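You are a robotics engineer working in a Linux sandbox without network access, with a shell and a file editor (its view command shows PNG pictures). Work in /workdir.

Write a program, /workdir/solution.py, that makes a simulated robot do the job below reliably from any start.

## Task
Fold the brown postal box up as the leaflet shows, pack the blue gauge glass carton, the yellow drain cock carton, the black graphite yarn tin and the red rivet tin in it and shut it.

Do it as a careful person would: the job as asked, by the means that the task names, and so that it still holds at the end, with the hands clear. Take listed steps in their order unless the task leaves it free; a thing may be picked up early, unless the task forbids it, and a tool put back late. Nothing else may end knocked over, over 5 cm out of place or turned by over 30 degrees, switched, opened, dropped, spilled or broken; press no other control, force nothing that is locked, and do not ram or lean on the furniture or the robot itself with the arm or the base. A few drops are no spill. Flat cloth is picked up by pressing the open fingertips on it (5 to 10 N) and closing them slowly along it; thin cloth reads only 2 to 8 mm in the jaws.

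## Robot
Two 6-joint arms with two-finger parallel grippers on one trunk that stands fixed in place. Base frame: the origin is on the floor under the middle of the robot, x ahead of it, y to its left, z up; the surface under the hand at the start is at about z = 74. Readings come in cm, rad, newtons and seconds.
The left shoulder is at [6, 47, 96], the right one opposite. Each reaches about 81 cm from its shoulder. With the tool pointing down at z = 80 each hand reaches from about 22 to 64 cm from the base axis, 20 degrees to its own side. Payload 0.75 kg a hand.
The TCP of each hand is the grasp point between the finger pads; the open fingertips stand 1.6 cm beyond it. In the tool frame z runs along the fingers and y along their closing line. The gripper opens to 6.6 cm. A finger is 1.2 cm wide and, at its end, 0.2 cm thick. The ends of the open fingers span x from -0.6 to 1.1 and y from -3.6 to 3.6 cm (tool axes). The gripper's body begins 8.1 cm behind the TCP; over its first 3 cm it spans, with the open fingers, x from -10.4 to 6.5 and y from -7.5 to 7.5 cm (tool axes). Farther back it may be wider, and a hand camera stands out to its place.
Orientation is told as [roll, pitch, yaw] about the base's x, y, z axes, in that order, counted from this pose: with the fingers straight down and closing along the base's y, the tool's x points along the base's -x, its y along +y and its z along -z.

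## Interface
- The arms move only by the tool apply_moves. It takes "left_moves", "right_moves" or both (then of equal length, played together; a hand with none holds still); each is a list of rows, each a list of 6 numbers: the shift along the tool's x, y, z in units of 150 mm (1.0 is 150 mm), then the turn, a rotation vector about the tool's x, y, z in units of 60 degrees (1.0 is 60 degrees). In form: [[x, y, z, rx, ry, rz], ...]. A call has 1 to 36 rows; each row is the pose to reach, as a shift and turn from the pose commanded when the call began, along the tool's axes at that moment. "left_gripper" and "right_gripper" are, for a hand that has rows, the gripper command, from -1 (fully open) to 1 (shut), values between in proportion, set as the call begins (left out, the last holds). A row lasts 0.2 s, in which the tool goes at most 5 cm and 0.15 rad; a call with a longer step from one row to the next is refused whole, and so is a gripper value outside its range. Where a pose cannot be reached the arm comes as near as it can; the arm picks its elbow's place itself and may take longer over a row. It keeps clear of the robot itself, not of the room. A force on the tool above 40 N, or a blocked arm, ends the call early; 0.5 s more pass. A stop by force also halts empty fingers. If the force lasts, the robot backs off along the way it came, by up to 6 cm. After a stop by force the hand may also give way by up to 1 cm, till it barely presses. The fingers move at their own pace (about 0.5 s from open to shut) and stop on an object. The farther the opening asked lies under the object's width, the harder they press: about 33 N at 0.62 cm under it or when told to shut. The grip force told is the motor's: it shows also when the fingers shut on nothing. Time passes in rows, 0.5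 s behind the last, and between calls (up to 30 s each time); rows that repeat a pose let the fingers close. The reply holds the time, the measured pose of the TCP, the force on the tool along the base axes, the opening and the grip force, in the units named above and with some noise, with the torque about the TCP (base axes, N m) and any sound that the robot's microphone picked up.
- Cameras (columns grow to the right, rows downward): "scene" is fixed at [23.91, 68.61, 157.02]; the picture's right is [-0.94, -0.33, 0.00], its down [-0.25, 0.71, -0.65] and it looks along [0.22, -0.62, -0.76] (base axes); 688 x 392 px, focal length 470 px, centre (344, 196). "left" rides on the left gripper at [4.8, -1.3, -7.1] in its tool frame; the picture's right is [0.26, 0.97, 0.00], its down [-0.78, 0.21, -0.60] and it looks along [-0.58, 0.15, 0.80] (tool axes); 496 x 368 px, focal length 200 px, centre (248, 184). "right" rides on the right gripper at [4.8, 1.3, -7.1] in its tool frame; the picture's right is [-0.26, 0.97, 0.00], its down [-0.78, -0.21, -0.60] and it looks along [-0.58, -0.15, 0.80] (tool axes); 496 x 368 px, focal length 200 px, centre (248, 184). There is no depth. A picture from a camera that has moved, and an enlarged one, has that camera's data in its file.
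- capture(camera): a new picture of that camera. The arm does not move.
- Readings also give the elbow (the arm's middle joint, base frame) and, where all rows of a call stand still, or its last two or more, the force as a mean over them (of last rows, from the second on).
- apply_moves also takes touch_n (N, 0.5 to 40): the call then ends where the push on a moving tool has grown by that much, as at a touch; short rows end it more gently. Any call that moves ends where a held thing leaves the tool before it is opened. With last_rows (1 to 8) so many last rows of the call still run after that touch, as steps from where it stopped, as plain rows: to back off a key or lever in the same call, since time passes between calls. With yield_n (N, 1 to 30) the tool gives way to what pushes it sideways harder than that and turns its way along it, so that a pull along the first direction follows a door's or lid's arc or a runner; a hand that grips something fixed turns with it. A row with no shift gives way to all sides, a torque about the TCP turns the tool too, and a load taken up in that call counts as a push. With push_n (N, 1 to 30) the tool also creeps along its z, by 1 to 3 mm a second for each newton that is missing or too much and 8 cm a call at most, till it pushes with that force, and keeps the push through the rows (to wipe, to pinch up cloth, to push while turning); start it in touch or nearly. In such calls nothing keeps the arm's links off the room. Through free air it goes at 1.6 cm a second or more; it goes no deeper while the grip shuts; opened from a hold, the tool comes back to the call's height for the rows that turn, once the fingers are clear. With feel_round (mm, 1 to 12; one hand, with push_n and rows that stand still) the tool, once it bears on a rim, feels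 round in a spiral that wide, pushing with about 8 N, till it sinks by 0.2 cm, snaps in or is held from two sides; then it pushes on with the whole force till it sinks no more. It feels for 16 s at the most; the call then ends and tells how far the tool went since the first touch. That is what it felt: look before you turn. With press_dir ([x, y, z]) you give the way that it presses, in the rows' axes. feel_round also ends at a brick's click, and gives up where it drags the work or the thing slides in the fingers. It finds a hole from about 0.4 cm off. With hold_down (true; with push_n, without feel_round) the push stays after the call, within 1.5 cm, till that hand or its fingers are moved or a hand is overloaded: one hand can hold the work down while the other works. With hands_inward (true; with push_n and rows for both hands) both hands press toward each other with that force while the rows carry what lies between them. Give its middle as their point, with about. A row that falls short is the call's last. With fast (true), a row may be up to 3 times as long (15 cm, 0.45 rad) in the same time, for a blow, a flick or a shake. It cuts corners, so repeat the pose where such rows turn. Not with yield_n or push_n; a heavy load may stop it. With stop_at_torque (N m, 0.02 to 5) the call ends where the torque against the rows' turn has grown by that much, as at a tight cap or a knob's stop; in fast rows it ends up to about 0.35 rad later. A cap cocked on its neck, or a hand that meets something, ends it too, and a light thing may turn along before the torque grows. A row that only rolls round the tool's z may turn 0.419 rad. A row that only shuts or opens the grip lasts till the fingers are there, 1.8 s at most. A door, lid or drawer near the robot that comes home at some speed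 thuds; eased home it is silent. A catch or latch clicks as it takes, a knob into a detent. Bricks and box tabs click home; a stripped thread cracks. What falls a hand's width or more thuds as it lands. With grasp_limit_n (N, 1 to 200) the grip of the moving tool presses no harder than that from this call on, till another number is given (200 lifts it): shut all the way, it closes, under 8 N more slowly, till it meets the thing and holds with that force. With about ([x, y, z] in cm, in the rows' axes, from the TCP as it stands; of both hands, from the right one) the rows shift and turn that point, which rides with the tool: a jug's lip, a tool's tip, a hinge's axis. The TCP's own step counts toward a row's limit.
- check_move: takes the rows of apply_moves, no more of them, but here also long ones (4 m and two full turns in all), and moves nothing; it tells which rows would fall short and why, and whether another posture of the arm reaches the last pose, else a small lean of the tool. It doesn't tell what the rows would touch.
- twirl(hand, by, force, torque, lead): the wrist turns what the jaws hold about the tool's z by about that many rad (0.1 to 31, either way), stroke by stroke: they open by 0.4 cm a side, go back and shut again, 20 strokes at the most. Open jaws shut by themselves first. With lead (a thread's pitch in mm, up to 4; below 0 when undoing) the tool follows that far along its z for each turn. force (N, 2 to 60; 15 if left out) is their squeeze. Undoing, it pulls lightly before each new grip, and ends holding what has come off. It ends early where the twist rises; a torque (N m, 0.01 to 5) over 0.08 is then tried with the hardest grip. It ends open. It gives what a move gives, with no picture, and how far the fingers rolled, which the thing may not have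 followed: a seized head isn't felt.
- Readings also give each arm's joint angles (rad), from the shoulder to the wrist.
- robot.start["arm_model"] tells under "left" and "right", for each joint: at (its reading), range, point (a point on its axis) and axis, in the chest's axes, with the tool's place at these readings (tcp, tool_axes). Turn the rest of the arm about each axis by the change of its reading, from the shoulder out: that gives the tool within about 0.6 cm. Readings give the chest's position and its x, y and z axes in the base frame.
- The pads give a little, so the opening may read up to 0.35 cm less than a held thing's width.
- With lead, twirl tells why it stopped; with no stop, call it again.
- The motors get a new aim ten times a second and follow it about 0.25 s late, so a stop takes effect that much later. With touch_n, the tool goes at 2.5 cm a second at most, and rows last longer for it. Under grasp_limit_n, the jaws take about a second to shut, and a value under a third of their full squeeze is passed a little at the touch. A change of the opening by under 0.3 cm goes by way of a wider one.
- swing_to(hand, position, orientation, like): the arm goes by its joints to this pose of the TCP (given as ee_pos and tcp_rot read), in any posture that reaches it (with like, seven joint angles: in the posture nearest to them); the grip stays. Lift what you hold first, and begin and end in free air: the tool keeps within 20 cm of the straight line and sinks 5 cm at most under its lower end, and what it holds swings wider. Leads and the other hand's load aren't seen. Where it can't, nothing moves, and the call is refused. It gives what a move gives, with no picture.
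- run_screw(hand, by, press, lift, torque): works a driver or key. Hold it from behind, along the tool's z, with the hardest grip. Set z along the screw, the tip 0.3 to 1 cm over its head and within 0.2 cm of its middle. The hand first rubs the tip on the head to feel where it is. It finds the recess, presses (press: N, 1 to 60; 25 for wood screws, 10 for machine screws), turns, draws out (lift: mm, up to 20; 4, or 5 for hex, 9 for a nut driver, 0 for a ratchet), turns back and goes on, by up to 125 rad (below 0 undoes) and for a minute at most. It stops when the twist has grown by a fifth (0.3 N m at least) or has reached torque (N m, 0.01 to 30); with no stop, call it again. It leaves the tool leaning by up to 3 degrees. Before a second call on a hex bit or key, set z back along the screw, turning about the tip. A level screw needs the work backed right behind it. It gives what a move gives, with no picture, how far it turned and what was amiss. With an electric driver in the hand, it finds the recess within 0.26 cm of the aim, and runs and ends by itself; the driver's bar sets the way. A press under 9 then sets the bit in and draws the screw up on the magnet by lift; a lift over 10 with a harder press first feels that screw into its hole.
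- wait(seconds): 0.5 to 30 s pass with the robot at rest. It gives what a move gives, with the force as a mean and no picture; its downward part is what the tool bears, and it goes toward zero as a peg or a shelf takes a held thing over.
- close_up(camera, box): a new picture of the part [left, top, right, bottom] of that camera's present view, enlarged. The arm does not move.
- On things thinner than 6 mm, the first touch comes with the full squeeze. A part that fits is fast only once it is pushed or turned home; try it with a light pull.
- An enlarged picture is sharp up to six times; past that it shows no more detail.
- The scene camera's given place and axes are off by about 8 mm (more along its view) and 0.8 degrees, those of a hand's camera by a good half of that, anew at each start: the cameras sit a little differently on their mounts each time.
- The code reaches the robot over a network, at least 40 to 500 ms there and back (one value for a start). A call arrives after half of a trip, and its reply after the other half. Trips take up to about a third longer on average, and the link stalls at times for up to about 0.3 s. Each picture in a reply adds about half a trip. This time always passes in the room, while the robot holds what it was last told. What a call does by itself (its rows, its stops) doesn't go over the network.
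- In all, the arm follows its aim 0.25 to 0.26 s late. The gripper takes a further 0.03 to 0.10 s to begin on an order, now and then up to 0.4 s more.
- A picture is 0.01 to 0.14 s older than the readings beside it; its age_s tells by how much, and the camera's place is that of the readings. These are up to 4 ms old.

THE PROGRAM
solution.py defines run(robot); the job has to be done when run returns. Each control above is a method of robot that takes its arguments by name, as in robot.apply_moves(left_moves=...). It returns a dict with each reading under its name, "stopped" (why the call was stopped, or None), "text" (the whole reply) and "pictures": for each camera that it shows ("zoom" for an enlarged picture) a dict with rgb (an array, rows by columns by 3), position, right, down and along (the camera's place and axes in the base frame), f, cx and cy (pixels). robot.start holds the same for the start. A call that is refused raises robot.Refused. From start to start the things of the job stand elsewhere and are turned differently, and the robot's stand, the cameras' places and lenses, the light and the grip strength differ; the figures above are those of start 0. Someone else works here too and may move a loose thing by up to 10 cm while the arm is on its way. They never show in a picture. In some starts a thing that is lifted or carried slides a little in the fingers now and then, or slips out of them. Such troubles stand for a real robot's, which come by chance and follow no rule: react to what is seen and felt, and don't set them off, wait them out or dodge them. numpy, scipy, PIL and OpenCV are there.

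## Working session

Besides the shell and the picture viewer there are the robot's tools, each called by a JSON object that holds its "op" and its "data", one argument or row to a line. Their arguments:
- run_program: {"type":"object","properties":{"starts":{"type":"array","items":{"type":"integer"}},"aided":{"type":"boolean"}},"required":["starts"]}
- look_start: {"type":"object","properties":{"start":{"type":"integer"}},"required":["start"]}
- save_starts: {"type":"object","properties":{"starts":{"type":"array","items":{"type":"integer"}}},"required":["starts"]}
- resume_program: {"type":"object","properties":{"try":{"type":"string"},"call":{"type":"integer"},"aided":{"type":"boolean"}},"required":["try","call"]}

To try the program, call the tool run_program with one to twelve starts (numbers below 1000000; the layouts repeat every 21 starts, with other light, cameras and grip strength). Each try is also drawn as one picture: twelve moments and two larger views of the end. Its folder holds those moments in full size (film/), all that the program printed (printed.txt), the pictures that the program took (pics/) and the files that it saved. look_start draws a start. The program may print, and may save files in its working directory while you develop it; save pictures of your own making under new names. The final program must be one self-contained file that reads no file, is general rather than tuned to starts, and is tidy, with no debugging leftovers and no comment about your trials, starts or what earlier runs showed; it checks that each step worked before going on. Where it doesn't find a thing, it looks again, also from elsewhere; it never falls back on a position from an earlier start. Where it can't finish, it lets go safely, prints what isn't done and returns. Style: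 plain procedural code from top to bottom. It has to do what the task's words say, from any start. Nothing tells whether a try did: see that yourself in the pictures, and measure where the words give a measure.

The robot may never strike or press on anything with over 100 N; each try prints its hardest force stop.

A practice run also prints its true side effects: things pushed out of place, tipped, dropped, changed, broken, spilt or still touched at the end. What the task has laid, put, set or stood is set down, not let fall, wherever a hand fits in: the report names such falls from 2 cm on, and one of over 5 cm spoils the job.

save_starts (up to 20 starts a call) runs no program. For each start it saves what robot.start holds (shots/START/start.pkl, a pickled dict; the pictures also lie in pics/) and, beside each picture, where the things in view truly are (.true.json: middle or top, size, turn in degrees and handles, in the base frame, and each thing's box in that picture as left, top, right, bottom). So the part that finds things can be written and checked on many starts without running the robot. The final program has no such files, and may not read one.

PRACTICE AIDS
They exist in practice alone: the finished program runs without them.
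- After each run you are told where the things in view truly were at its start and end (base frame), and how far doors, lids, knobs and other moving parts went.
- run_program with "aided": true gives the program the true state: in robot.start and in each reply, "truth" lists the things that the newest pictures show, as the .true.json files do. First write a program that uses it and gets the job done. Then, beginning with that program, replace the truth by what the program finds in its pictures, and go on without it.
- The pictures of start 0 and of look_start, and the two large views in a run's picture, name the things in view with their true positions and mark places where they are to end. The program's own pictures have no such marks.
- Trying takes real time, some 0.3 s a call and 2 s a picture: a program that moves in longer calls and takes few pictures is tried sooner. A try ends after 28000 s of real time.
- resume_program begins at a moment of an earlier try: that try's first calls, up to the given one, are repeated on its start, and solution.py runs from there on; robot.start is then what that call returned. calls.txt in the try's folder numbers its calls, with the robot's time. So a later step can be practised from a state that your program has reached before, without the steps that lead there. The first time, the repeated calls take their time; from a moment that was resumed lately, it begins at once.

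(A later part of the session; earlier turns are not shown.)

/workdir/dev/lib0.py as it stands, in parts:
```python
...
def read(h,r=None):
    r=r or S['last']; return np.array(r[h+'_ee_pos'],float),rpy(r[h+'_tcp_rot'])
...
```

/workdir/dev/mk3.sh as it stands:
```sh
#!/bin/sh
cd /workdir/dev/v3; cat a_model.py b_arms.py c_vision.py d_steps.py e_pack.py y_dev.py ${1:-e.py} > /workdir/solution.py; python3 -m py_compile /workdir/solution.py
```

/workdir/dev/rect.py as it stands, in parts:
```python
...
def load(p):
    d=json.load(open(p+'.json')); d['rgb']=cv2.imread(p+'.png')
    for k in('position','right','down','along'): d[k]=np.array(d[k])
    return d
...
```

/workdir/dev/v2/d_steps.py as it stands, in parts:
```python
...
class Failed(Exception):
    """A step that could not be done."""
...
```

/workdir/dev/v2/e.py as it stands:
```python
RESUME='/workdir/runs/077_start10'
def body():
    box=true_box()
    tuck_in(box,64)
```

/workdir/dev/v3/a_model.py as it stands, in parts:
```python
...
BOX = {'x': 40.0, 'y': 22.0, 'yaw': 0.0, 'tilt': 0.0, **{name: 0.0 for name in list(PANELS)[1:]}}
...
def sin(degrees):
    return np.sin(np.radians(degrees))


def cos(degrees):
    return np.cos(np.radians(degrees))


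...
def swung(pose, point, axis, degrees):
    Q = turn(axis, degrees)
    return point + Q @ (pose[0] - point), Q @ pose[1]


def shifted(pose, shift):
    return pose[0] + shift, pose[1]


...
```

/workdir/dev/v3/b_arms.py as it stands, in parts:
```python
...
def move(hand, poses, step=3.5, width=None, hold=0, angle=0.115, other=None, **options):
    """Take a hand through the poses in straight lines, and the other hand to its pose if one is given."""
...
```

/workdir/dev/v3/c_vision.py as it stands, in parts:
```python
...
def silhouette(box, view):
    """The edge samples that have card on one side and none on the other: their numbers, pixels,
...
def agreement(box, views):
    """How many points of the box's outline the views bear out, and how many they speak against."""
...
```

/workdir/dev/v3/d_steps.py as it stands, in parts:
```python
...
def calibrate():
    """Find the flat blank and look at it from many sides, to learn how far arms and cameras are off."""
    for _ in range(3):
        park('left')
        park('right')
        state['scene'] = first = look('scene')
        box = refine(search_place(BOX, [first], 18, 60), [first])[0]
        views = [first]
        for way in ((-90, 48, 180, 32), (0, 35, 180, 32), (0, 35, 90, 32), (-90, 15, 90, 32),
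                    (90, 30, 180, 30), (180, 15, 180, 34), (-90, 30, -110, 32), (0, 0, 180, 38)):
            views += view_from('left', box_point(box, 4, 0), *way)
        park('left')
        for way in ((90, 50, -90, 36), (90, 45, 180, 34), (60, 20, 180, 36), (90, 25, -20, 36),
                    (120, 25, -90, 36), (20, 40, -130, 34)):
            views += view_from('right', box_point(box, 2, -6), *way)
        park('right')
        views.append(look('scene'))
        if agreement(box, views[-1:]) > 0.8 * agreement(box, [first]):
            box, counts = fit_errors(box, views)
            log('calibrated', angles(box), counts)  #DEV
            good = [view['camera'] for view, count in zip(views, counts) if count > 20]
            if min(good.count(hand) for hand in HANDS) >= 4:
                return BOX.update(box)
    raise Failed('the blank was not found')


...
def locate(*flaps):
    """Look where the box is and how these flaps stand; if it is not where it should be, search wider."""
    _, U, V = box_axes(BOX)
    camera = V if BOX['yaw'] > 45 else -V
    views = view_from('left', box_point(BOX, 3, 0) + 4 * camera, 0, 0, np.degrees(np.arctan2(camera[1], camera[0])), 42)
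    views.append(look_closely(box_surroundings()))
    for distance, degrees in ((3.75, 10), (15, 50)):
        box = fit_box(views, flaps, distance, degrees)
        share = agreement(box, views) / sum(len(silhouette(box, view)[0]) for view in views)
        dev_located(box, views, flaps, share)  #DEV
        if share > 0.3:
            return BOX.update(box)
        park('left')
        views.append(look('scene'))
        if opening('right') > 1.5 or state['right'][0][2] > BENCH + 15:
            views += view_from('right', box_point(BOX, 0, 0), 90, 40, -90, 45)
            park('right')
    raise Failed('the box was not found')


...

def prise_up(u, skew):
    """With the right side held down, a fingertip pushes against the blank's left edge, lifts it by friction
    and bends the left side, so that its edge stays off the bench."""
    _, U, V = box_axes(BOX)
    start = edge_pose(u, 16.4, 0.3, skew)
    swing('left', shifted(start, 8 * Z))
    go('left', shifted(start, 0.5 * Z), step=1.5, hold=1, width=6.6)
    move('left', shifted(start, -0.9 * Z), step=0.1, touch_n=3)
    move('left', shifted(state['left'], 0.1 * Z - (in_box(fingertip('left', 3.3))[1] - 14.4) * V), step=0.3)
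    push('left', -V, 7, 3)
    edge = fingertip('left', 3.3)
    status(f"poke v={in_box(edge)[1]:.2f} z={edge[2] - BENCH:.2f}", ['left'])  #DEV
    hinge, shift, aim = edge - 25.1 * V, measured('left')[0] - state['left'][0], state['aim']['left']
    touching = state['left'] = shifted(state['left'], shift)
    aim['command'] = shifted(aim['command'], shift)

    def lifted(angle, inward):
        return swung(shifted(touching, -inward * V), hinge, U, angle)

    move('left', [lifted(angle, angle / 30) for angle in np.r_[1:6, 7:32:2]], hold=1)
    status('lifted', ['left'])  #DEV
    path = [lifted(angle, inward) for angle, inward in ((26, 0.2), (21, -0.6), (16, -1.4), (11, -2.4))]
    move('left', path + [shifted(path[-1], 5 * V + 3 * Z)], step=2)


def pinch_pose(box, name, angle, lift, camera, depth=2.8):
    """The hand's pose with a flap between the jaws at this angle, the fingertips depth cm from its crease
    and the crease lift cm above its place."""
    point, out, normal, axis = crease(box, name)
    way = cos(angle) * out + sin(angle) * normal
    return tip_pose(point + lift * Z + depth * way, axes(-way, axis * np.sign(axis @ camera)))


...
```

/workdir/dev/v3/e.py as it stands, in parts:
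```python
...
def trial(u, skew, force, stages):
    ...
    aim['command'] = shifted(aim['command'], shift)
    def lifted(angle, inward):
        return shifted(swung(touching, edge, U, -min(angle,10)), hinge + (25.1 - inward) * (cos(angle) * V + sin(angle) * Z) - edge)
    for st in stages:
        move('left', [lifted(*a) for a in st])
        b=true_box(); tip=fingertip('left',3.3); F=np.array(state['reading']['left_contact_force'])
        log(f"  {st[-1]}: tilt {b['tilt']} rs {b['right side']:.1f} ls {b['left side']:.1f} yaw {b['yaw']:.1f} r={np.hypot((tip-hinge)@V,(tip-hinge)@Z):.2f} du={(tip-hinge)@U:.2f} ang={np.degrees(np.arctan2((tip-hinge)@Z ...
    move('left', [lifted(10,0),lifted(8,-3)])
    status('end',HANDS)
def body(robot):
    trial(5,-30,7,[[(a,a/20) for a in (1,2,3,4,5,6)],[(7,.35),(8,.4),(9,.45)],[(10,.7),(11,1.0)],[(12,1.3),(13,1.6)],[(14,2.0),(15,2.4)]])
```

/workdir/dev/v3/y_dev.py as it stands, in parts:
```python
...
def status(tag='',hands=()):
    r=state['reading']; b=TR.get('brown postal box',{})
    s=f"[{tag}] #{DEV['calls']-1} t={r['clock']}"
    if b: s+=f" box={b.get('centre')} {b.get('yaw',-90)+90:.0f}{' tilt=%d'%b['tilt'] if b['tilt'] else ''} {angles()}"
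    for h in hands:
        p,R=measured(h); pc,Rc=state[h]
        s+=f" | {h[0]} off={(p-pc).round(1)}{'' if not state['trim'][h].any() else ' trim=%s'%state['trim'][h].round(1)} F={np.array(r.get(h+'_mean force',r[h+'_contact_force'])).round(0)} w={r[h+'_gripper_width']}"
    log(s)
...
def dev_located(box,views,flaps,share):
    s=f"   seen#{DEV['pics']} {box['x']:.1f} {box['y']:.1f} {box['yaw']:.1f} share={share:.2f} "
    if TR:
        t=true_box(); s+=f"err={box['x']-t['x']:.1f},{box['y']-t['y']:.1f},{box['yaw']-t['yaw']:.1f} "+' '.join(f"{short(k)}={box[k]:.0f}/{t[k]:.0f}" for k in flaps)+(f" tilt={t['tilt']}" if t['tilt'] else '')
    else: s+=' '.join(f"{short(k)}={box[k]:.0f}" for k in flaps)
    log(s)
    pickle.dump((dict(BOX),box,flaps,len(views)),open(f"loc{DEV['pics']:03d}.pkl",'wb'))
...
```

```bash
cd /workdir/dev/v3; : > e.py; python3 - <<'E'
s=open('d_steps.py').read()
s=s.replace("if agreement(box, views[-1:]) > 0.8 * agreement(box, [first]):","if agreement(box, views[-1:])[0] > 0.8 * agreement(box, [first])[0]:")
s=s.replace("""        share = agreement(box, views) / sum(len(silhouette(box, view)[0]) for view in views)
        dev_located(box, views, flaps, share)  #DEV
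        if share > 0.3:
""","""        good, bad = agreement(box, views)
        dev_located(box, views, flaps, f'{good:.0f}/{bad:.0f}')  #DEV
        if good > 40 and bad < 0.4 * good:
""")
a=s.index("    def lifted(angle, inward):"); b=s.index("def pinch_pose")
s=s[:a]+'''    def lifted(angle, inward):
        tip = hinge + (25.1 - inward) * (cos(angle) * V + sin(angle) * Z)
        return shifted(swung(touching, edge, U, -min(angle, 10)), tip - edge)

    move('left', [lifted(angle, max(angle / 20, 0.31 * angle - 2.35)) for angle in range(1, 15)], hold=1)
    status('lifted', ['left'])  #DEV
    move('left', [lifted(12, 0.5), lifted(9, -1.5), lifted(8, -3), lifted(14, -8)], step=2)


'''+s[b:]
s=s.replace("""        prise_up(u, skew)
        locate('left side')
        if BOX['left side'] < 5:
            prise_up(u, skew)
""","""        for _ in range(3):
            if BOX['left side'] < 15:
                prise_up(u, skew)
                locate('left side')
        if BOX['left side'] < 8:
            raise Failed('the left side has not come up')
""")
open('d_steps.py','w').write(s)
s=open('y_dev.py').read()
s=s.replace("share={share:.2f} ","{share} ")
open('y_dev.py','w').write(s)
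E
sh ../mk3.sh
```

```text
(no output)
```

{"op": "run_program", "data": {
  "starts": [11,2],
  "aided": true
}}

```text
start 11: the program ran to its end; ended at 247 s after 144 calls; force stops 0; side effects: none; picture: runs/090_start11/film.png
truly, at the start (base frame, cm): brown postal box middle [34.5, 17.5, 74.1], turned -56.0 degrees; blue gauge glass carton middle [42.0, -7.9, 76.0], turned -88.0 degrees; brown postal box inside top [34.7, 17.5, 74.3], turned -56.0 degrees; yellow drain cock carton middle [30.3, -8.0, 76.0], turned -88.0 degrees; black graphite yarn tin middle [42.4, -17.1, 75.9], turned -88.0 degrees; red rivet tin middle [30.7, -17.2, 75.9], turned -88.0 degrees; brown postal box front wall middle [26.2, 11.8, 74.1], turned to -0.0 degrees (shut 90.0, open 0.0); brown postal box right side middle [41.5, 7.0, 74.1], turned to 0.0 degrees (shut 90.0, open 0.0); brown postal box wall top middle [23.9, 10.3, 74.1], turned to -0.0 degrees (shut 90.0, open 0.0); brown postal box right front ear middle [33.1, 1.3, 74.1], turned to -0.0 degrees (shut 90.0, open 0.0); brown postal box inner wall middle [21.7, 8.8, 74.1], turned to -0.0 degrees (shut 90.0, open 0.0); brown postal box back wall middle [42.9, 23.1, 74.1], turned to -0.0 degrees (shut 90.0, open 0.0); brown postal box right back ear middle [49.8, 12.7, 74.1], turned to 0.0 degrees (shut 90.0, open 0.0); brown postal box left side middle [27.5, 27.9, 74.1], turned to 0.0 degrees (shut 90.0, open 0.0); brown postal box left front ear middle [19.0, 22.1, 74.1], turned to -0.0 degrees (shut 90.0, open 0.0); order board middle [36.0, -11.9, 74.5], turned -88.0 degrees
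truly, at the end (base frame, cm): brown postal box middle [38.2, 32.1, 74.2], turned -89.0 degrees; blue gauge glass carton middle [42.0, -7.9, 76.0], turned -88.0 degrees; brown postal box inside top [38.4, 32.2, 74.3], turned -89.0 degrees; yellow drain cock carton middle [30.3, -8.0, 76.0], turned -88.0 degrees; black graphite yarn tin middle [42.4, -17.1, 75.9], turned -88.0 degrees; red rivet tin middle [30.7, -17.2, 75.9], turned -88.0 degrees; order board middle [36.0, -11.9, 74.5], turned -88.0 degrees; brown postal box inner wall middle [22.7, 31.9, 74.2], turned to -0.1 degrees (shut 90.0, open 0.0); brown postal box wall top middle [25.4, 31.9, 74.2], turned to 0.1 degrees (shut 90.0, open 0.0); brown postal box front wall middle [28.1, 32.0, 74.2], turned to 0.4 degrees (shut 90.0, open 0.0); brown postal box left front ear middle [27.8, 42.9, 76.4], turned to -3.5 degrees (shut 90.0, open 0.0); brown postal box right front ear middle [28.2, 19.6, 75.1], turned to 1.1 degrees (shut 90.0, open 0.0); brown postal box left side middle [38.0, 42.9, 76.5], turned to 76.0 degrees (shut 90.0, open 0.0); brown postal box right side middle [38.4, 19.8, 75.1], turned to 22.6 degrees (shut 90.0, open 0.0); brown postal box left back ear middle [48.0, 43.1, 76.5], turned to -1.1 degrees (shut 90.0, open 0.0); brown postal box back wall middle [48.3, 32.3, 74.2], turned to -0.0 degrees (shut 90.0, open 0.0)
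truly, parts that move: brown postal box front wall turns from 90 (shut) to 0 (open) degrees: -0 at the start, -7.8 to 2.6 on the way, 0.4 at the end; brown postal box right side turns from 90 (shut) to 0 (open) degrees: 0 at the start, -1.5 to 63.1 on the way, 22.6 at the end; brown postal box wall top turns from 90 (shut) to 0 (open) degrees: -0 at the start, -0.6 to 0.1 on the way, 0.1 at the end; brown postal box right front ear turns from 90 (shut) to 0 (open) degrees: -0 at the start, -0 to 3.1 on the way, 1.1 at the end; brown postal box inner wall turns from 90 (shut) to 0 (open) degrees: -0 at the start, -0.2 to 0.1 on the way, -0.1 at the end; brown postal box back wall turns from 90 (shut) to 0 (open) degrees: -0 at the start, -2 to 13 on the way, -0 at the end; brown postal box right back ear turns from 90 (shut) to 0 (open) degrees: 0 at the start, 0 to 1 on the way, 0.9 at the end; brown postal box left side turns from 90 (shut) to 0 (open) degrees: 0 at the start, -0.1 to 141.4 on the way, 76 at the end
Trying again to fold the right side: it found no way there; nothing moved
Trying again to fold the right side: it found no way there; nothing moved
Trying again to fold the right side: it found no way there; nothing moved
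Trying again to fold the right side: it found no way there; nothing moved
Stopped: could not fold the right side. Not done: fold the box, pack the four things, shut the box.

start 2: the program ran to its end; ended at 806 s after 447 calls; force stops 0; side effects: none; picture: runs/090_start2/film.png
truly, at the start (base frame, cm): brown postal box middle [43.5, 25.7, 74.1], turned -75.0 degrees; blue gauge glass carton middle [44.3, -0.8, 76.0], turned -92.0 degrees; brown postal box inside top [43.7, 25.8, 74.3], turned -75.0 degrees; yellow drain cock carton middle [32.6, 0.0, 76.0], turned -92.0 degrees; black graphite yarn tin middle [44.0, -10.0, 75.9], turned -92.0 degrees; red rivet tin middle [32.3, -9.2, 75.9], turned -92.0 degrees; brown postal box left side middle [40.2, 37.8, 74.1], turned to 0.0 degrees (shut 90.0, open 0.0); brown postal box back wall middle [53.2, 28.4, 74.1], turned to -0.0 degrees (shut 90.0, open 0.0); brown postal box left back ear middle [49.9, 40.5, 74.1], turned to 0.0 degrees (shut 90.0, open 0.0); brown postal box front wall middle [33.8, 23.0, 74.1], turned to -0.0 degrees (shut 90.0, open 0.0); brown postal box left front ear middle [30.3, 35.1, 74.1], turned to -0.0 degrees (shut 90.0, open 0.0); order board middle [38.0, -4.4, 74.5], turned -92.0 degrees; brown postal box wall top middle [31.2, 22.3, 74.1], turned to -0.0 degrees (shut 90.0, open 0.0); brown postal box right side middle [46.9, 13.6, 74.1], turned to 0.0 degrees (shut 90.0, open 0.0); brown postal box inner wall middle [28.6, 21.6, 74.1], turned to -0.0 degrees (shut 90.0, open 0.0); brown postal box lid middle [62.5, 30.9, 74.1], turned to 0.0 degrees (shut 90.0, open 0.0)
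truly, at the end (base frame, cm): brown postal box middle [39.4, 16.3, 74.1], turned -3.0 degrees; brown postal box inside top [39.4, 16.5, 74.3], turned -3.0 degrees; brown postal box left lid wing middle [29.7, 17.4, 77.0], turned to 87.7 degrees (shut 90.0, open 0.0); brown postal box left side middle [29.2, 17.0, 76.6], turned to 89.3 degrees (shut 90.0, open 0.0); order board middle [38.0, -4.4, 74.5], turned -92.0 degrees; brown postal box lid middle [39.4, 17.1, 78.9], turned to 93.3 degrees (shut 90.0, open 0.0); brown postal box back wall middle [39.9, 24.1, 76.6], turned to 87.4 degrees (shut 90.0, open 0.0); brown postal box wall top middle [38.9, 9.0, 79.0], turned to 90.5 degrees (shut 90.0, open 0.0); red club t-shirt middle [54.9, -53.9, 74.2], its own corners (two of the hem, then the upper outer ends) [[31.4, -75.1, 74.2], [26.9, -38.9, 74.3], [64.2, -25.1, 74.3], [70.8, -79.6, 74.3]], the middle of its top edge [77.1, -51.1, 74.2], 100% lying open; brown postal box lid flap middle [39.0, 9.8, 76.8], turned to 86.4 degrees (shut 90.0, open 0.0); brown postal box inner wall middle [39.0, 9.4, 76.6], turned to 88.7 degrees (shut 90.0, open 0.0); brown postal box front wall middle [38.9, 8.7, 76.6], turned to 89.4 degrees (shut 90.0, open 0.0)
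truly, parts that move: brown postal box left side turns from 90 (shut) to 0 (open) degrees: 0 at the start, 0 to 140.4 on the way, 89.3 at the end; brown postal box back wall turns from 90 (shut) to 0 (open) degrees: -0 at the start, -2.1 to 90.6 on the way, 87.4 at the end; brown postal box left back ear turns from 90 (shut) to 0 (open) degrees: 0 at the start, -7.6 to 157.7 on the way, 89.5 at the end; brown postal box front wall turns from 90 (shut) to 0 (open) degrees: -0 at the start, -0 to 91.3 on the way, 89.4 at the end; brown postal box left front ear turns from 90 (shut) to 0 (open) degrees: -0 at the start, -7.5 to 156.7 on the way, 89.6 at the end; brown postal box wall top turns from 90 (shut) to 0 (open) degrees: -0 at the start, -0 to 95.5 on the way, 90.5 at the end; brown postal box right side turns from 90 (shut) to 0 (open) degrees: 0 at the start, -0.2 to 140.7 on the way, 89.3 at the end; brown postal box inner wall turns from 90 (shut) to 0 (open) degrees: -0 at the start, -0 to 110.5 on the way, 88.7 at the end
```

```bash
cd /workdir; cut -c1-170 runs/090_start11/log.txt | head -32; echo; cut -c1-190 runs/090_start2/log.txt | awk '/fold the front wall/{p=1} p' | grep -v "item#"
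```

```text
calibrated 33.9 17.4 34.1  [153, 139, 106, 128, 124, 112, 114, 99, 125, 116, 130, 120, 129, 113, 106, 152]
--- lift the left side t=64.7
  prising 5 -30
[hold] #52 t=76.7 box=[34.8, 17.8, 74.1] 34  | r off=[-0.   0.5  0. ] F=[ 2.  4. 14.] w=0.01
   seen#18 34.2 17.9 34.4 222/3 err=-0.6,-0.0,0.4 ls=0/0
[poke v=15.04 z=0.25] #61 t=94.1 box=[34.9, 17.9, 74.1] 34  | l off=[-0.2  0.6 -0.1] F=[-11.   8.   3.] w=6.59
[lifted] #62 t=97.9 box=[36.0, 17.1, 74.1] 34 ls=9 | l off=[ 0.  -0.4 -0. ] F=[-3.  1. -8.] w=6.6
   seen#20 35.4 17.1 34.5 229/1 err=-0.6,-0.1,0.1 ls=8/9
[poke v=13.34 z=0.42] #72 t=119.0 box=[36.0, 17.2, 74.3] 34 tilt=1 ls=13 | l off=[ 0.7 -0.8  0.1] F=[-6.  3.  0.] w=6.59
[lifted] #73 t=122.7 box=[36.1, 17.1, 75.8] 34 tilt=9 ls=54 rs=9 bw=3 | l off=[-0.1  0.5 -0.5] F=[ -5.   7. -14.] w=6.59
   seen#22 35.4 17.2 34.5 216/1 err=-0.6,-0.0,0.1 ls=16/24
[pinched] #82 t=143.2 box=[35.8, 17.3, 76.5] 35 tilt=10 ls=21 rs=2 lfe=-2 fw=-8 rlw=2 | l off=[-0.2 -1.1 -0.5] F=[  5. -19.  -4.] w=0.18
  !! short right [-1.19 -1.45 -4.17] 1deg goal [44.93  8.91 87.9 ] #83
[carried] #86 t=154.2 box=[37.8, 30.7, 74.8] 0 tilt=3 ls=96 bw=-2 | l off=[-0.2 -0.1 -0.2] F=[-13.   3.   2.] w=0.18
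   seen#24 37.4 31.5 1.3 269/3 err=-0.5,-0.1,0.3 ls=48/48
--- fold the left side t=163.7
[hold] #97 t=172.6 box=[38.3, 32.1, 74.2] 1 ls=48 | r off=[0.1 1.  0.5] F=[ 0.  3. 13.] w=0.01
   seen#26 37.7 32.1 1.0 239/3 err=-0.6,-0.0,-0.1 ls=48/48
[raised] #106 t=189.6 box=[38.8, 25.4, 83.9] 2 tilt=66 ls=22 rs=63 rfe=3 fw=3 bw=13 | l off=[0.2 1.  0.1] F=[-15.  13.   5.] w=0.29 | r off=[0.4 0.8 0.7] F=[-1. -8. 19.] 
  !! short right [-0.49 -1.02 -2.75] 0deg goal [32.6  17.85 91.41] #108
[left side] #112 t=205.4 box=[38.1, 32.2, 74.1] 1 ls=141 rs=23 lfe=-9 lbe=-9 | l off=[-0.1  0.1  0.2] F=[-8.  5. 12.] w=0.26
   seen#28 37.6 32.1 1.1 229/3 err=-0.6,-0.0,0.0 ls=78/76 rs=24/23
--- fold the right side t=215.9
  !! no posture left [38.26 11.66 83.06]
FAILED it found no way there; nothing moved
   seen#30 37.6 32.1 1.1 224/3 err=-0.6,-0.0,0.0 ls=78/76 rs=24/23
--- fold the right side t=222.8
  !! no posture left [38.26 11.67 83.06]
FAILED it found no way there; nothing moved
   seen#32 37.6 32.1 1.1 227/3 err=-0.6,-0.0,0.0 ls=78/76 rs=24/23
--- fold the right side t=229.6
  !! no posture left [38.27 11.67 83.06]

--- fold the front wall t=355.7
[carried] #192 t=364.5 box=[41.3, 23.9, 74.1] 90 ls=82 rs=76 lfe=84 lbe=92 rbe=89 fw=17 | l off=[-0.1 -0.   0.1] F=[-8.  5.  9.] w=0.19
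[up] #196 t=372.8 box=[41.6, 24.2, 74.1] 91 ls=82 lfe=84 rfe=84 lbe=92 fw=38 wt=6 iw=5 | l off=[0.1 0.1 0.1] F=[-4.  5.  6.] w=0.2 | r off=[ 0.7 -0.5 -0.1] trim=[ 0.1 -0.1  0.1] F=[ 9. 12. -
  !! short right [ 1.28 -0.69  0.98] 1deg goal [35.75  2.67 82.54] #198
[dragged] #198 t=377.5 box=[42.1, 16.2, 74.1] 93 ls=78 lfe=84 rfe=84 lbe=92 fw=66 wt=11 iw=10 | l off=[0.5 0.8 0. ] F=[-6. 10.  8.] w=0.2 | r off=[ 1.3 -0.7  1. ] trim=[ 0.1 -0.1  0.1] F=[4.
[held] #200 t=381.2 box=[38.5, 15.5, 74.1] 92 ls=91 lfe=89 rfe=86 lbe=92 fw=79 wt=8 iw=7 | l off=[ 0.4  0.2 -0.1] F=[ 1.  6. 20.] w=0.2 | r off=[ 0.6 -0.1  0.5] trim=[ 0.1 -0.1  0.1] F=[ 7. 
   seen#42 38.2 15.4 92.3 0 err=-0.3,-0.1,0.2 
[bent] #203 t=384.3 box=[38.5, 15.4, 74.1] 92 ls=91 lfe=108 rfe=99 lbe=92 fw=91 wt=34 iw=12 | l off=[ 0.4  0.2 -0.1] F=[-0.  6. 21.] w=0.19 | r off=[-0.  -0.4 -0.4] trim=[-0.4  0.  -0.4] F=[
[over] #204 t=386.3 box=[38.5, 15.4, 74.1] 92 ls=91 lfe=109 rfe=110 lbe=92 fw=91 wt=74 iw=12 | l off=[ 0.4  0.2 -0.1] F=[-0.  5. 21.] w=0.19 | r off=[0.1 0.  0.2] trim=[-0.4  0.  -0.4] F=[ -
[down 4.0] #205 t=387.5 box=[38.5, 15.4, 74.1] 92 ls=91 lfe=90 rfe=107 lbe=92 fw=91 wt=89 iw=11 | l off=[ 0.4  0.2 -0.1] F=[-1.  6. 23.] w=0.2 | r off=[0.1 0.3 0.5] trim=[-0.4  0.  -0.4] F=[
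[down 3.3] #206 t=388.6 box=[38.5, 15.4, 74.1] 92 ls=91 lfe=90 rfe=106 lbe=92 fw=90 wt=88 iw=14 | l off=[ 0.4  0.2 -0.1] F=[ 1.  6. 23.] w=0.2 | r off=[0.1 0.6 1. ] trim=[-0.4  0.  -0.4] F=[
  !! short right [0.15 0.84 1.69] 2deg goal [32.88  8.54 77.61] #207
[down 2.4] #207 t=389.8 box=[38.5, 15.4, 74.1] 92 ls=91 lfe=90 rfe=105 lbe=92 fw=90 wt=86 iw=18 | l off=[ 0.4  0.2 -0.1] F=[ 1.  5. 21.] w=0.19 | r off=[0.2 0.8 1.7] trim=[-0.4  0.  -0.4] F=
  !! short right [0.16 1.03 2.21] 3deg goal [32.9   8.15 76.5 ] #208
[down 1.2] #208 t=391.6 box=[38.5, 15.4, 74.1] 92 ls=91 lfe=94 rfe=102 lbe=92 fw=91 wt=75 iw=44 | l off=[ 0.4  0.2 -0.1] F=[-1.  7. 25.] w=0.2 | r off=[0.2 1.  2.2] trim=[-0.4  0.  -0.4] F=[
[squeezed] #209 t=393.2 box=[38.6, 15.6, 74.1] 93 ls=91 lfe=90 rfe=90 lbe=92 fw=89 wt=96 iw=64 | l off=[ 0.4  0.2 -0.1] F=[-2.  7. 24.] w=0.2 | r off=[0.3 0.5 0.5] trim=[-0.4  0.  -0.4] F=[ 
  !! short left [-0.83  1.18 -1.73] 1deg goal [27.99 17.77 80.08] #210
[astride -7.0 12] #210 t=395.6 box=[37.9, 16.0, 74.9] 94 tilt=5 ls=91 lfe=90 rfe=90 lbe=92 fw=89 wt=95 iw=65 | l off=[-0.8  1.2 -1.7] F=[  2.  -1. -15.] w=0.22 | r off=[-0.3  0.8  0.9] trim=
  !! short left [-0.92  1.78 -2.16] 2deg goal [28.05 16.13 82.3 ] #211
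[astride -7.1 25] #211 t=398.1 box=[37.9, 15.6, 76.1] 94 tilt=15 ls=91 lfe=90 rfe=91 lbe=92 fw=90 wt=88 iw=72 | l off=[-0.9  1.8 -2.2] F=[ -0.   4. -16.] w=0.22 | r off=[-0.3  0.7  1. ] trim
  !! short left [-0.67  1.91 -2.05] 2deg goal [28.05 16.13 82.3 ] #212
[astride -7.3 25] #212 t=399.8 box=[38.1, 15.8, 76.2] 94 tilt=15 ls=91 lfe=90 rfe=90 lbe=91 fw=90 wt=70 iw=110 | l off=[-0.7  1.9 -2.1] F=[  2.   4. -13.] w=0.18 | r off=[0.  0.4 0.7] trim=[
  !! short left [-0.79  0.89 -1.27] 0deg goal [27.99 17.77 80.08] #213
[astride -7.2 12] #213 t=402.3 box=[37.9, 15.5, 75.2] 93 tilt=7 ls=91 lfe=90 rfe=90 lbe=91 fw=90 wt=70 iw=110 | l off=[-0.8  0.9 -1.3] F=[ 6. -6. -3.] w=0.17 | r off=[-0.4  0.2  0.3] trim=[-
  text ['heard: click, click']
[seated] #214 t=404.3 box=[38.0, 15.9, 75.2] 93 tilt=8 ls=91 lfe=90 rfe=90 lbe=91 fw=90 wt=80 iw=100 | l off=[-0.7  1.1 -1.3] F=[ 5. -3. -3.] w=0.17 | r off=[-0.3  0.5 -0. ] trim=[-0.4  0.  
  !! short right [-0.69 -0.68 -2.85] 0deg goal [32.92  7.45 86.61] #216
[held] #219 t=411.2 box=[37.8, 14.8, 74.2] 90 ls=90 lfe=90 rfe=90 lbe=91 fw=90 wt=80 iw=99 | l off=[-0.7 -0.1 -0.2] F=[-3.  5. 21.] w=0.18 | r off=[-0.1 -0.   0.1] F=[ -5. -11.  -2.] w=2.47
   seen#44 37.6 14.7 90.7 0 err=-0.2,-0.1,0.4 
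[pressed] #225 t=419.0 box=[37.9, 14.7, 74.1] 91 ls=90 lfe=90 rfe=90 lbe=91 fw=91 wt=80 iw=99 | r off=[ 0.  -0.  -0.2] trim=[-0.1 -0.1  0.2] F=[ 4.  6. 19.] w=0.0
  !! short right [-0.28 -1.1  -2.71] 0deg goal [32.13  7.61 93.01] #226
   seen#46 37.5 14.7 91.0 137/3 err=-0.4,-0.1,0.2 fw=90/90 ls=89/90 rs=89/76
--- raise the back wall t=430.5
[rising] #244 t=448.8 box=[39.6, 14.9, 76.0] 89 tilt=14 ls=90 lfe=90 rfe=90 fw=90 wt=82 iw=99 bw=49 lid=11 | l off=[-0.   0.2 -0.1] F=[1. 2. 5.] w=0.01 | r off=[ 0.5 -0.4 -0.1] F=[ -9. -20. 
[upright] #245 t=451.7 box=[39.6, 14.9, 75.5] 89 tilt=10 ls=90 lfe=90 rfe=90 lbe=91 fw=90 wt=81 iw=99 bw=91 lid=6 | l off=[0.2 0.4 0.1] F=[-7.  6.  7.] w=0.01 | r off=[ 0.5 -0.4 -0.1] F=[ -7
   seen#48 38.9 15.3 89.3 169/9 err=-0.3,0.1,0.3 bw=39/37 tilt=12
--- fold the left lid wing t=459.2
[left lid wing] #256 t=483.1 box=[39.2, 15.2, 75.7] 91 tilt=11 ls=90 lfe=90 rfe=90 fw=90 wt=81 iw=100 lid=-8 llw=149 tf=-34 | l off=[-0.3  0.3 -0.3] F=[-12.   3.  -0.] w=0.42 | r off=[ 0.4 -
   seen#50 38.7 15.3 89.4 179/6 err=-0.3,-0.1,0.4 bw=36/37 llw=87/86 tf=-6/-16 tilt=11
--- fold the right lid wing t=493.9
[right lid wing] #269 t=518.6 box=[39.3, 15.2, 75.9] 88 tilt=12 ls=90 lfe=90 rfe=90 fw=90 wt=81 iw=100 lid=-5 rlw=150 tf=-26 | l off=[0.2 0.5 0.1] F=[ 7. -1. -0.] w=0.44 | r off=[ 0.2 -0.  -
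   seen#52 38.9 15.4 89.7 175/5 err=-0.3,0.1,0.7 bw=34/34 rlw=89/87 tf=-4/-1 tilt=11
--- fold the tuck flap t=529.5
[tuck] #280 t=543.2 box=[39.1, 15.3, 75.5] 89 tilt=10 ls=90 lfe=90 rfe=90 fw=90 wt=81 iw=100 llw=86 rlw=87 tf=120 | l off=[-0.2 -0.1 -0.2] F=[-7.  6.  2.] w=0.18 | r off=[ 0.1 -0.  -0.2] F=[
   seen#54 39.0 15.2 88.9 158/2 err=-0.4,-0.1,-0.1 bw=30/31 tf=64/62
--- press the front wall home t=557.1
[pressed] #295 t=565.1 box=[39.4, 15.3, 74.4] 89 tilt=2 ls=90 rs=89 lfe=90 rfe=90 lbe=91 rbe=90 fw=89 wt=90 iw=89 | l off=[-0.1  0.  -0.6] trim=[-0.  -0.  -0.1] F=[ 4. -4. 19.] w=0.0
  !! short left [-0.99  0.89 -2.86] 0deg goal [38.88  8.76 92.97] #296
   seen#56 38.7 15.9 88.8 161/9 err=-0.4,0.2,-0.1 fw=86/89 bw=28/30
--- yellow drain cock carton t=581.0
   seen#63 38.7 15.8 88.7 156/10 err=-0.4,0.1,-0.2 bw=28/30
[picked yellow drain cock carton] #322 t=596.8 box=[39.1, 15.7, 74.1] 89 ls=90 rs=89 lbe=91 rbe=89 fw=89 wt=91 iw=88 bw=30 llw=86 | l off=[-0.   0.1 -0.2] trim=[-0.   0.1 -0. ] F=[ 1. -1.  5
[put yellow drain cock carton] #325 t=602.9 box=[39.1, 15.7, 74.1] 89 ls=90 rs=89 lbe=91 rbe=89 fw=89 wt=91 iw=88 bw=30 llw=86 | l off=[-0.   0.2 -0. ] trim=[-0.1 -0.1  0.2] F=[0. 0. 5.] w=3
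--- blue gauge glass carton t=607.0
   seen#68 38.3 15.6 88.2 167/3 err=-0.3,0.1,0.1 bw=30/30
[picked blue gauge glass carton] #340 t=623.7 box=[38.6, 15.5, 74.1] 88 ls=89 rs=89 lbe=91 rbe=89 fw=89 wt=90 iw=89 bw=30 rlw=87 | l off=[ 0.   0.1 -0.4] trim=[ 0.  -0.2 -0. ] F=[-4.  4.  4.
[put blue gauge glass carton] #343 t=629.8 box=[38.6, 15.5, 74.1] 88 ls=89 rs=89 lbe=91 rbe=89 fw=89 wt=90 iw=89 bw=30 rlw=87 | l off=[-0.3  0.2  0.2] trim=[-0.2 -0.1  0.5] F=[-2.  2.  4.] w
--- red rivet tin t=634.0
   seen#73 38.8 15.6 87.6 156/3 err=-0.4,0.1,-0.6 bw=28/30
[picked red rivet tin] #358 t=650.3 box=[39.2, 15.5, 74.1] 88 ls=89 rs=89 lbe=91 rbe=89 fw=89 wt=90 iw=89 bw=30 | l off=[-0.1  0.2 -0.1] trim=[-0.1  0.   0.2] F=[-2.  4.  4.] w=4.09
[put red rivet tin] #361 t=657.6 box=[39.2, 15.5, 74.1] 88 ls=89 rs=89 lbe=91 rbe=89 fw=89 wt=90 iw=89 bw=30 rlw=87 | l off=[-0.   0.1  0.3] trim=[ 0.1 -0.1  0.2] F=[-5.  4.  9.] w=4.09
--- black graphite yarn tin t=661.7
[picked black graphite yarn tin] #373 t=676.7 box=[39.2, 15.5, 74.1] 88 ls=89 rs=89 rbe=89 fw=89 wt=90 iw=89 llw=86 tf=62 | r off=[-0.1  0.  -0.3] trim=[0.1 0.1 0.1] F=[ 0. -0.  5.] w=4.58
[put black graphite yarn tin] #376 t=683.0 box=[39.2, 15.5, 74.1] 88 ls=89 rs=89 lbe=91 rbe=89 fw=89 wt=90 iw=89 bw=30 llw=86 | r off=[-0. -0. -0.] trim=[ 0.2 -0.1  0.2] F=[-0.  0.  4.] w=4.
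   seen#81 38.8 15.6 87.7 160/1 err=-0.4,0.1,-0.2 bw=28/30
[picked black graphite yarn tin] #392 t=703.9 box=[39.2, 15.5, 74.1] 88 ls=89 rs=89 lbe=91 rbe=89 fw=89 wt=90 iw=89 bw=30 llw=86 | l off=[-0.2  0.2 -0.4] trim=[ 0.2 -0.   0.1] F=[-1.  1.  4.
[put black graphite yarn tin] #395 t=710.0 box=[39.2, 15.5, 74.1] 88 ls=89 rs=89 lbe=91 rbe=89 fw=89 wt=90 iw=89 bw=30 rlw=87 | l off=[ 0.1 -0.   0.1] trim=[ 0.  -0.2  0.2] F=[ 1. -0.  4.] w
   seen#86 38.8 15.7 87.7 164/2 err=-0.4,0.2,-0.5 bw=28/30
--- shut the lid t=717.4
[lowered] #408 t=735.6 box=[39.3, 15.7, 74.1] 88 lbe=91 rbe=91 fw=89 wt=90 iw=89 bw=91 lid=66 rlw=87 tf=62 | l off=[ 0.2  0.6 -0. ] F=[-1.  3. -4.] w=4.57 | r off=[ 0.2  0.  -0.1] F=[-4. -7.
[pushed] #410 t=740.9 box=[39.2, 15.3, 74.1] 88 lbe=91 rbe=91 fw=89 wt=90 iw=89 bw=90 lid=63 llw=87 rlw=87 tf=109 | l off=[0.2 0.3 0.2] F=[ 1.  3. -3.] w=4.57 | r off=[ 0.1 -0.1 -0.2] F=[ -9
[entered] #411 t=742.5 box=[39.3, 15.2, 74.1] 88 lbe=91 rbe=90 fw=89 wt=90 iw=89 bw=91 lid=70 llw=87 rlw=87 tf=107 | l off=[0.3 0.2 0.6] F=[-5.  6.  5.] w=4.57 | r off=[ 0.2 -0.2 -0.3] F=[-0
[home] #413 t=745.4 box=[39.5, 14.9, 74.1] 87 lbe=91 rbe=90 fw=89 wt=90 iw=89 bw=90 lid=72 rlw=87 tf=45 | l off=[ 0.5 -0.1  1.3] F=[-12.  10.  18.] w=4.59 | r off=[ 0.2 -0.8 -0.9] F=[  8.   
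[lid pressed] #419 t=757.5 box=[39.3, 16.6, 74.1] 87 ls=89 rs=89 lbe=90 rbe=89 fw=89 wt=90 iw=89 bw=46 lid=37 | l off=[-0.1  0.1 -0. ] trim=[0.1 0.1 0. ] F=[ 1. -1.  4.] w=0.01
   seen#88 38.9 16.8 87.8 106/41 err=-0.4,0.2,0.7 lid=-20/37 bw=92/46 tf=90/62
--- shut the lid t=761.7
[lowered] #430 t=778.7 box=[39.4, 16.7, 74.1] 87 lbe=90 rbe=90 fw=89 wt=90 iw=89 bw=90 lid=67 llw=87 rlw=87 tf=62 | l off=[ 0.1  0.5 -0.1] F=[-1.  4. -4.] w=4.58 | r off=[ 0.1 -0.   0. ] F=[
[pushed] #432 t=783.1 box=[39.4, 16.5, 74.1] 87 lbe=90 rbe=90 fw=89 wt=90 iw=89 bw=90 lid=66 llw=87 rlw=87 tf=111 | l off=[0.2 0.3 0. ] F=[ 1.  2. -6.] w=4.57 | r off=[ 0.2 -0.1 -0.1] F=[-11
[entered] #433 t=784.9 box=[39.4, 16.5, 74.1] 87 lbe=90 rbe=90 fw=89 wt=90 iw=89 bw=90 lid=74 llw=87 rlw=87 tf=107 | l off=[0.2 0.2 0.4] F=[-2.  3.  1.] w=4.56 | r off=[ 0.3 -0.3 -0.2] F=[-1
[home] #435 t=787.7 box=[39.4, 16.3, 74.1] 87 lbe=90 rbe=90 fw=89 wt=90 iw=89 bw=90 lid=85 llw=88 rlw=88 tf=94 | l off=[ 0.3 -0.2  0.5] F=[-9.  5.  6.] w=4.57 | r off=[ 0.1  0.  -0. ] F=[ 9.
[lid pressed] #441 t=799.8 box=[39.4, 16.3, 74.1] 87 ls=89 rs=89 fw=89 wt=90 iw=89 bw=88 lid=93 llw=88 rlw=88 tf=87 | l off=[-0.  -0.   0.1] trim=[ 0.  -0.1  0.2] F=[-0.  0.  6.] w=0.0
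   seen#90 39.0 16.5 87.7 104/9 err=-0.4,0.2,0.9 lid=90/93 bw=90/87 tf=90/86
end 806.3 real=808
```

View /workdir/runs/090_start2/film.png

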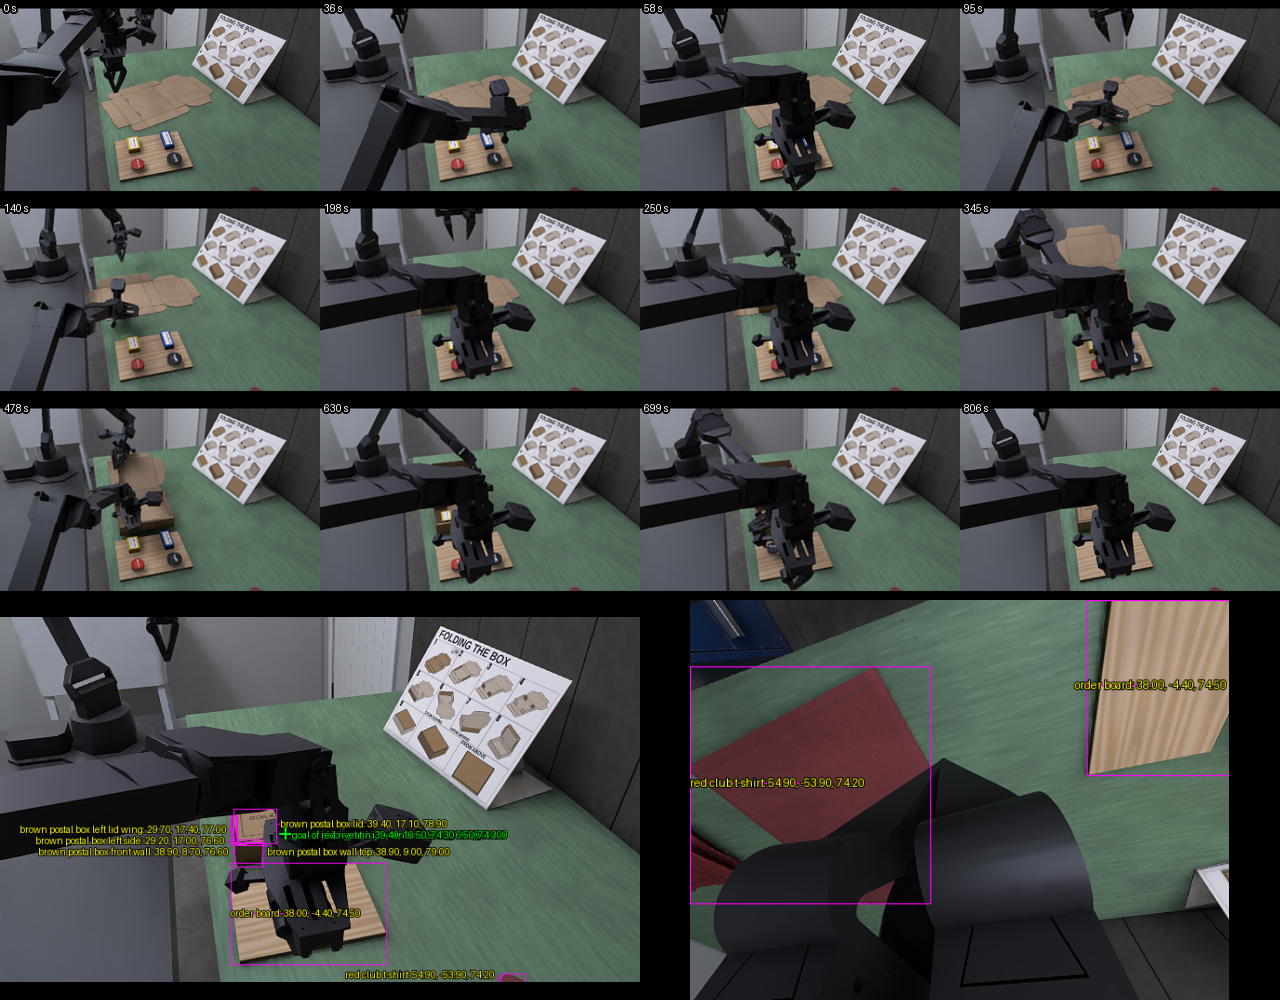

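```bash
cd /workdir; python3 - <<'E'
import pickle,numpy as np
np.set_printoptions(precision=1,suppress=True,linewidth=200)
for n in range(41):
    try: d=pickle.load(open(f'shots/{n}/start.pkl','rb'))
    except Exception: continue
    m=d['arm_model']['left']
    print(n,np.array(d['pictures']['scene']['position']),end=' ' if n%3!=2 else '\n')
print(); print({(tuple(np.round(pickle.load(open(f'shots/{n}/start.pkl','rb'))['arm_model']['left']['point'][1],1)),tuple(np.round(pickle.load(open(f'shots/{n}/start.pkl','rb'))['chest position'],0))) for n in range(0,19)})
print(np.array(d['arm_model']['left']['range']).T)
E
```

```text
0 [ 23.9  68.6 157. ] 1 [ -0.4  85.7 135.5] 2 [ 25.1 -61.6 136.6]
3 [ 24.6  83.6 141.8] 4 [ 16.5 108.6 162.2] 5 [ 22.3  89.6 180.4]
6 [  4.7 135.4 195.1] 7 [  8.8  79.9 144. ] 8 [ 26.5  67.7 156.8]
9 [ -4.  -28.  159.2] 10 [ 23.8  92.5 143.7] 11 [ 17.9 113.9 160.5]
12 [ 27.7 115.4 164.4] 13 [ -1.4 -38.  154.1] 14 [ 27.6  61.9 158.5]
15 [ 34.2  87.2 133.9] 16 [ -0.9 -32.7 155.1] 17 [ 37.6  71.5 154.6]
18 [ 29.3  77.5 142.4] 19 [ 22.7  71.9 142.4] 21 [ 23.7  76.8 148.4] 22 [ 31.4 -41.1 165.1] 23 [ 31.1 -94.7 151.9]
24 [ -2.5 108.6 156. ] 25 [ 34.2  79.9 146. ] 26 [ 25.4  68.5 152.3]
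27 [ 11.9 111.8 161. ] 28 [ 15.3  65.9 160.8] 29 [ 18.1 -60.1 144.1]
30 [ 17.9  82.7 146.8] 31 [ 37.2  93.8 145.2] 32 [  0.8 -27.3 162.4]
33 [ 13.2  87.6 134.9] 34 [ 15.5  75.4 146.7] 35 [  7.  109.6 150.4]
36 [ 36.   81.3 143.7] 37 [ 17.  107.1 170.8] 38 [-12.5 -37.8 189.2]
39 [ -2.6 -36.5 158.3] 40 [ 39.   80.2 132.7] 
{((np.float64(6.0), np.float64(47.0), np.float64(0.0)), (np.float64(-0.0), np.float64(0.0), np.float64(96.0)))}
[[-3.1 -1.8  0.   0.  -3.1 -1.8 -3.1]
 [ 3.1  1.2  0.   3.1  3.1  2.2  3.1]]
```

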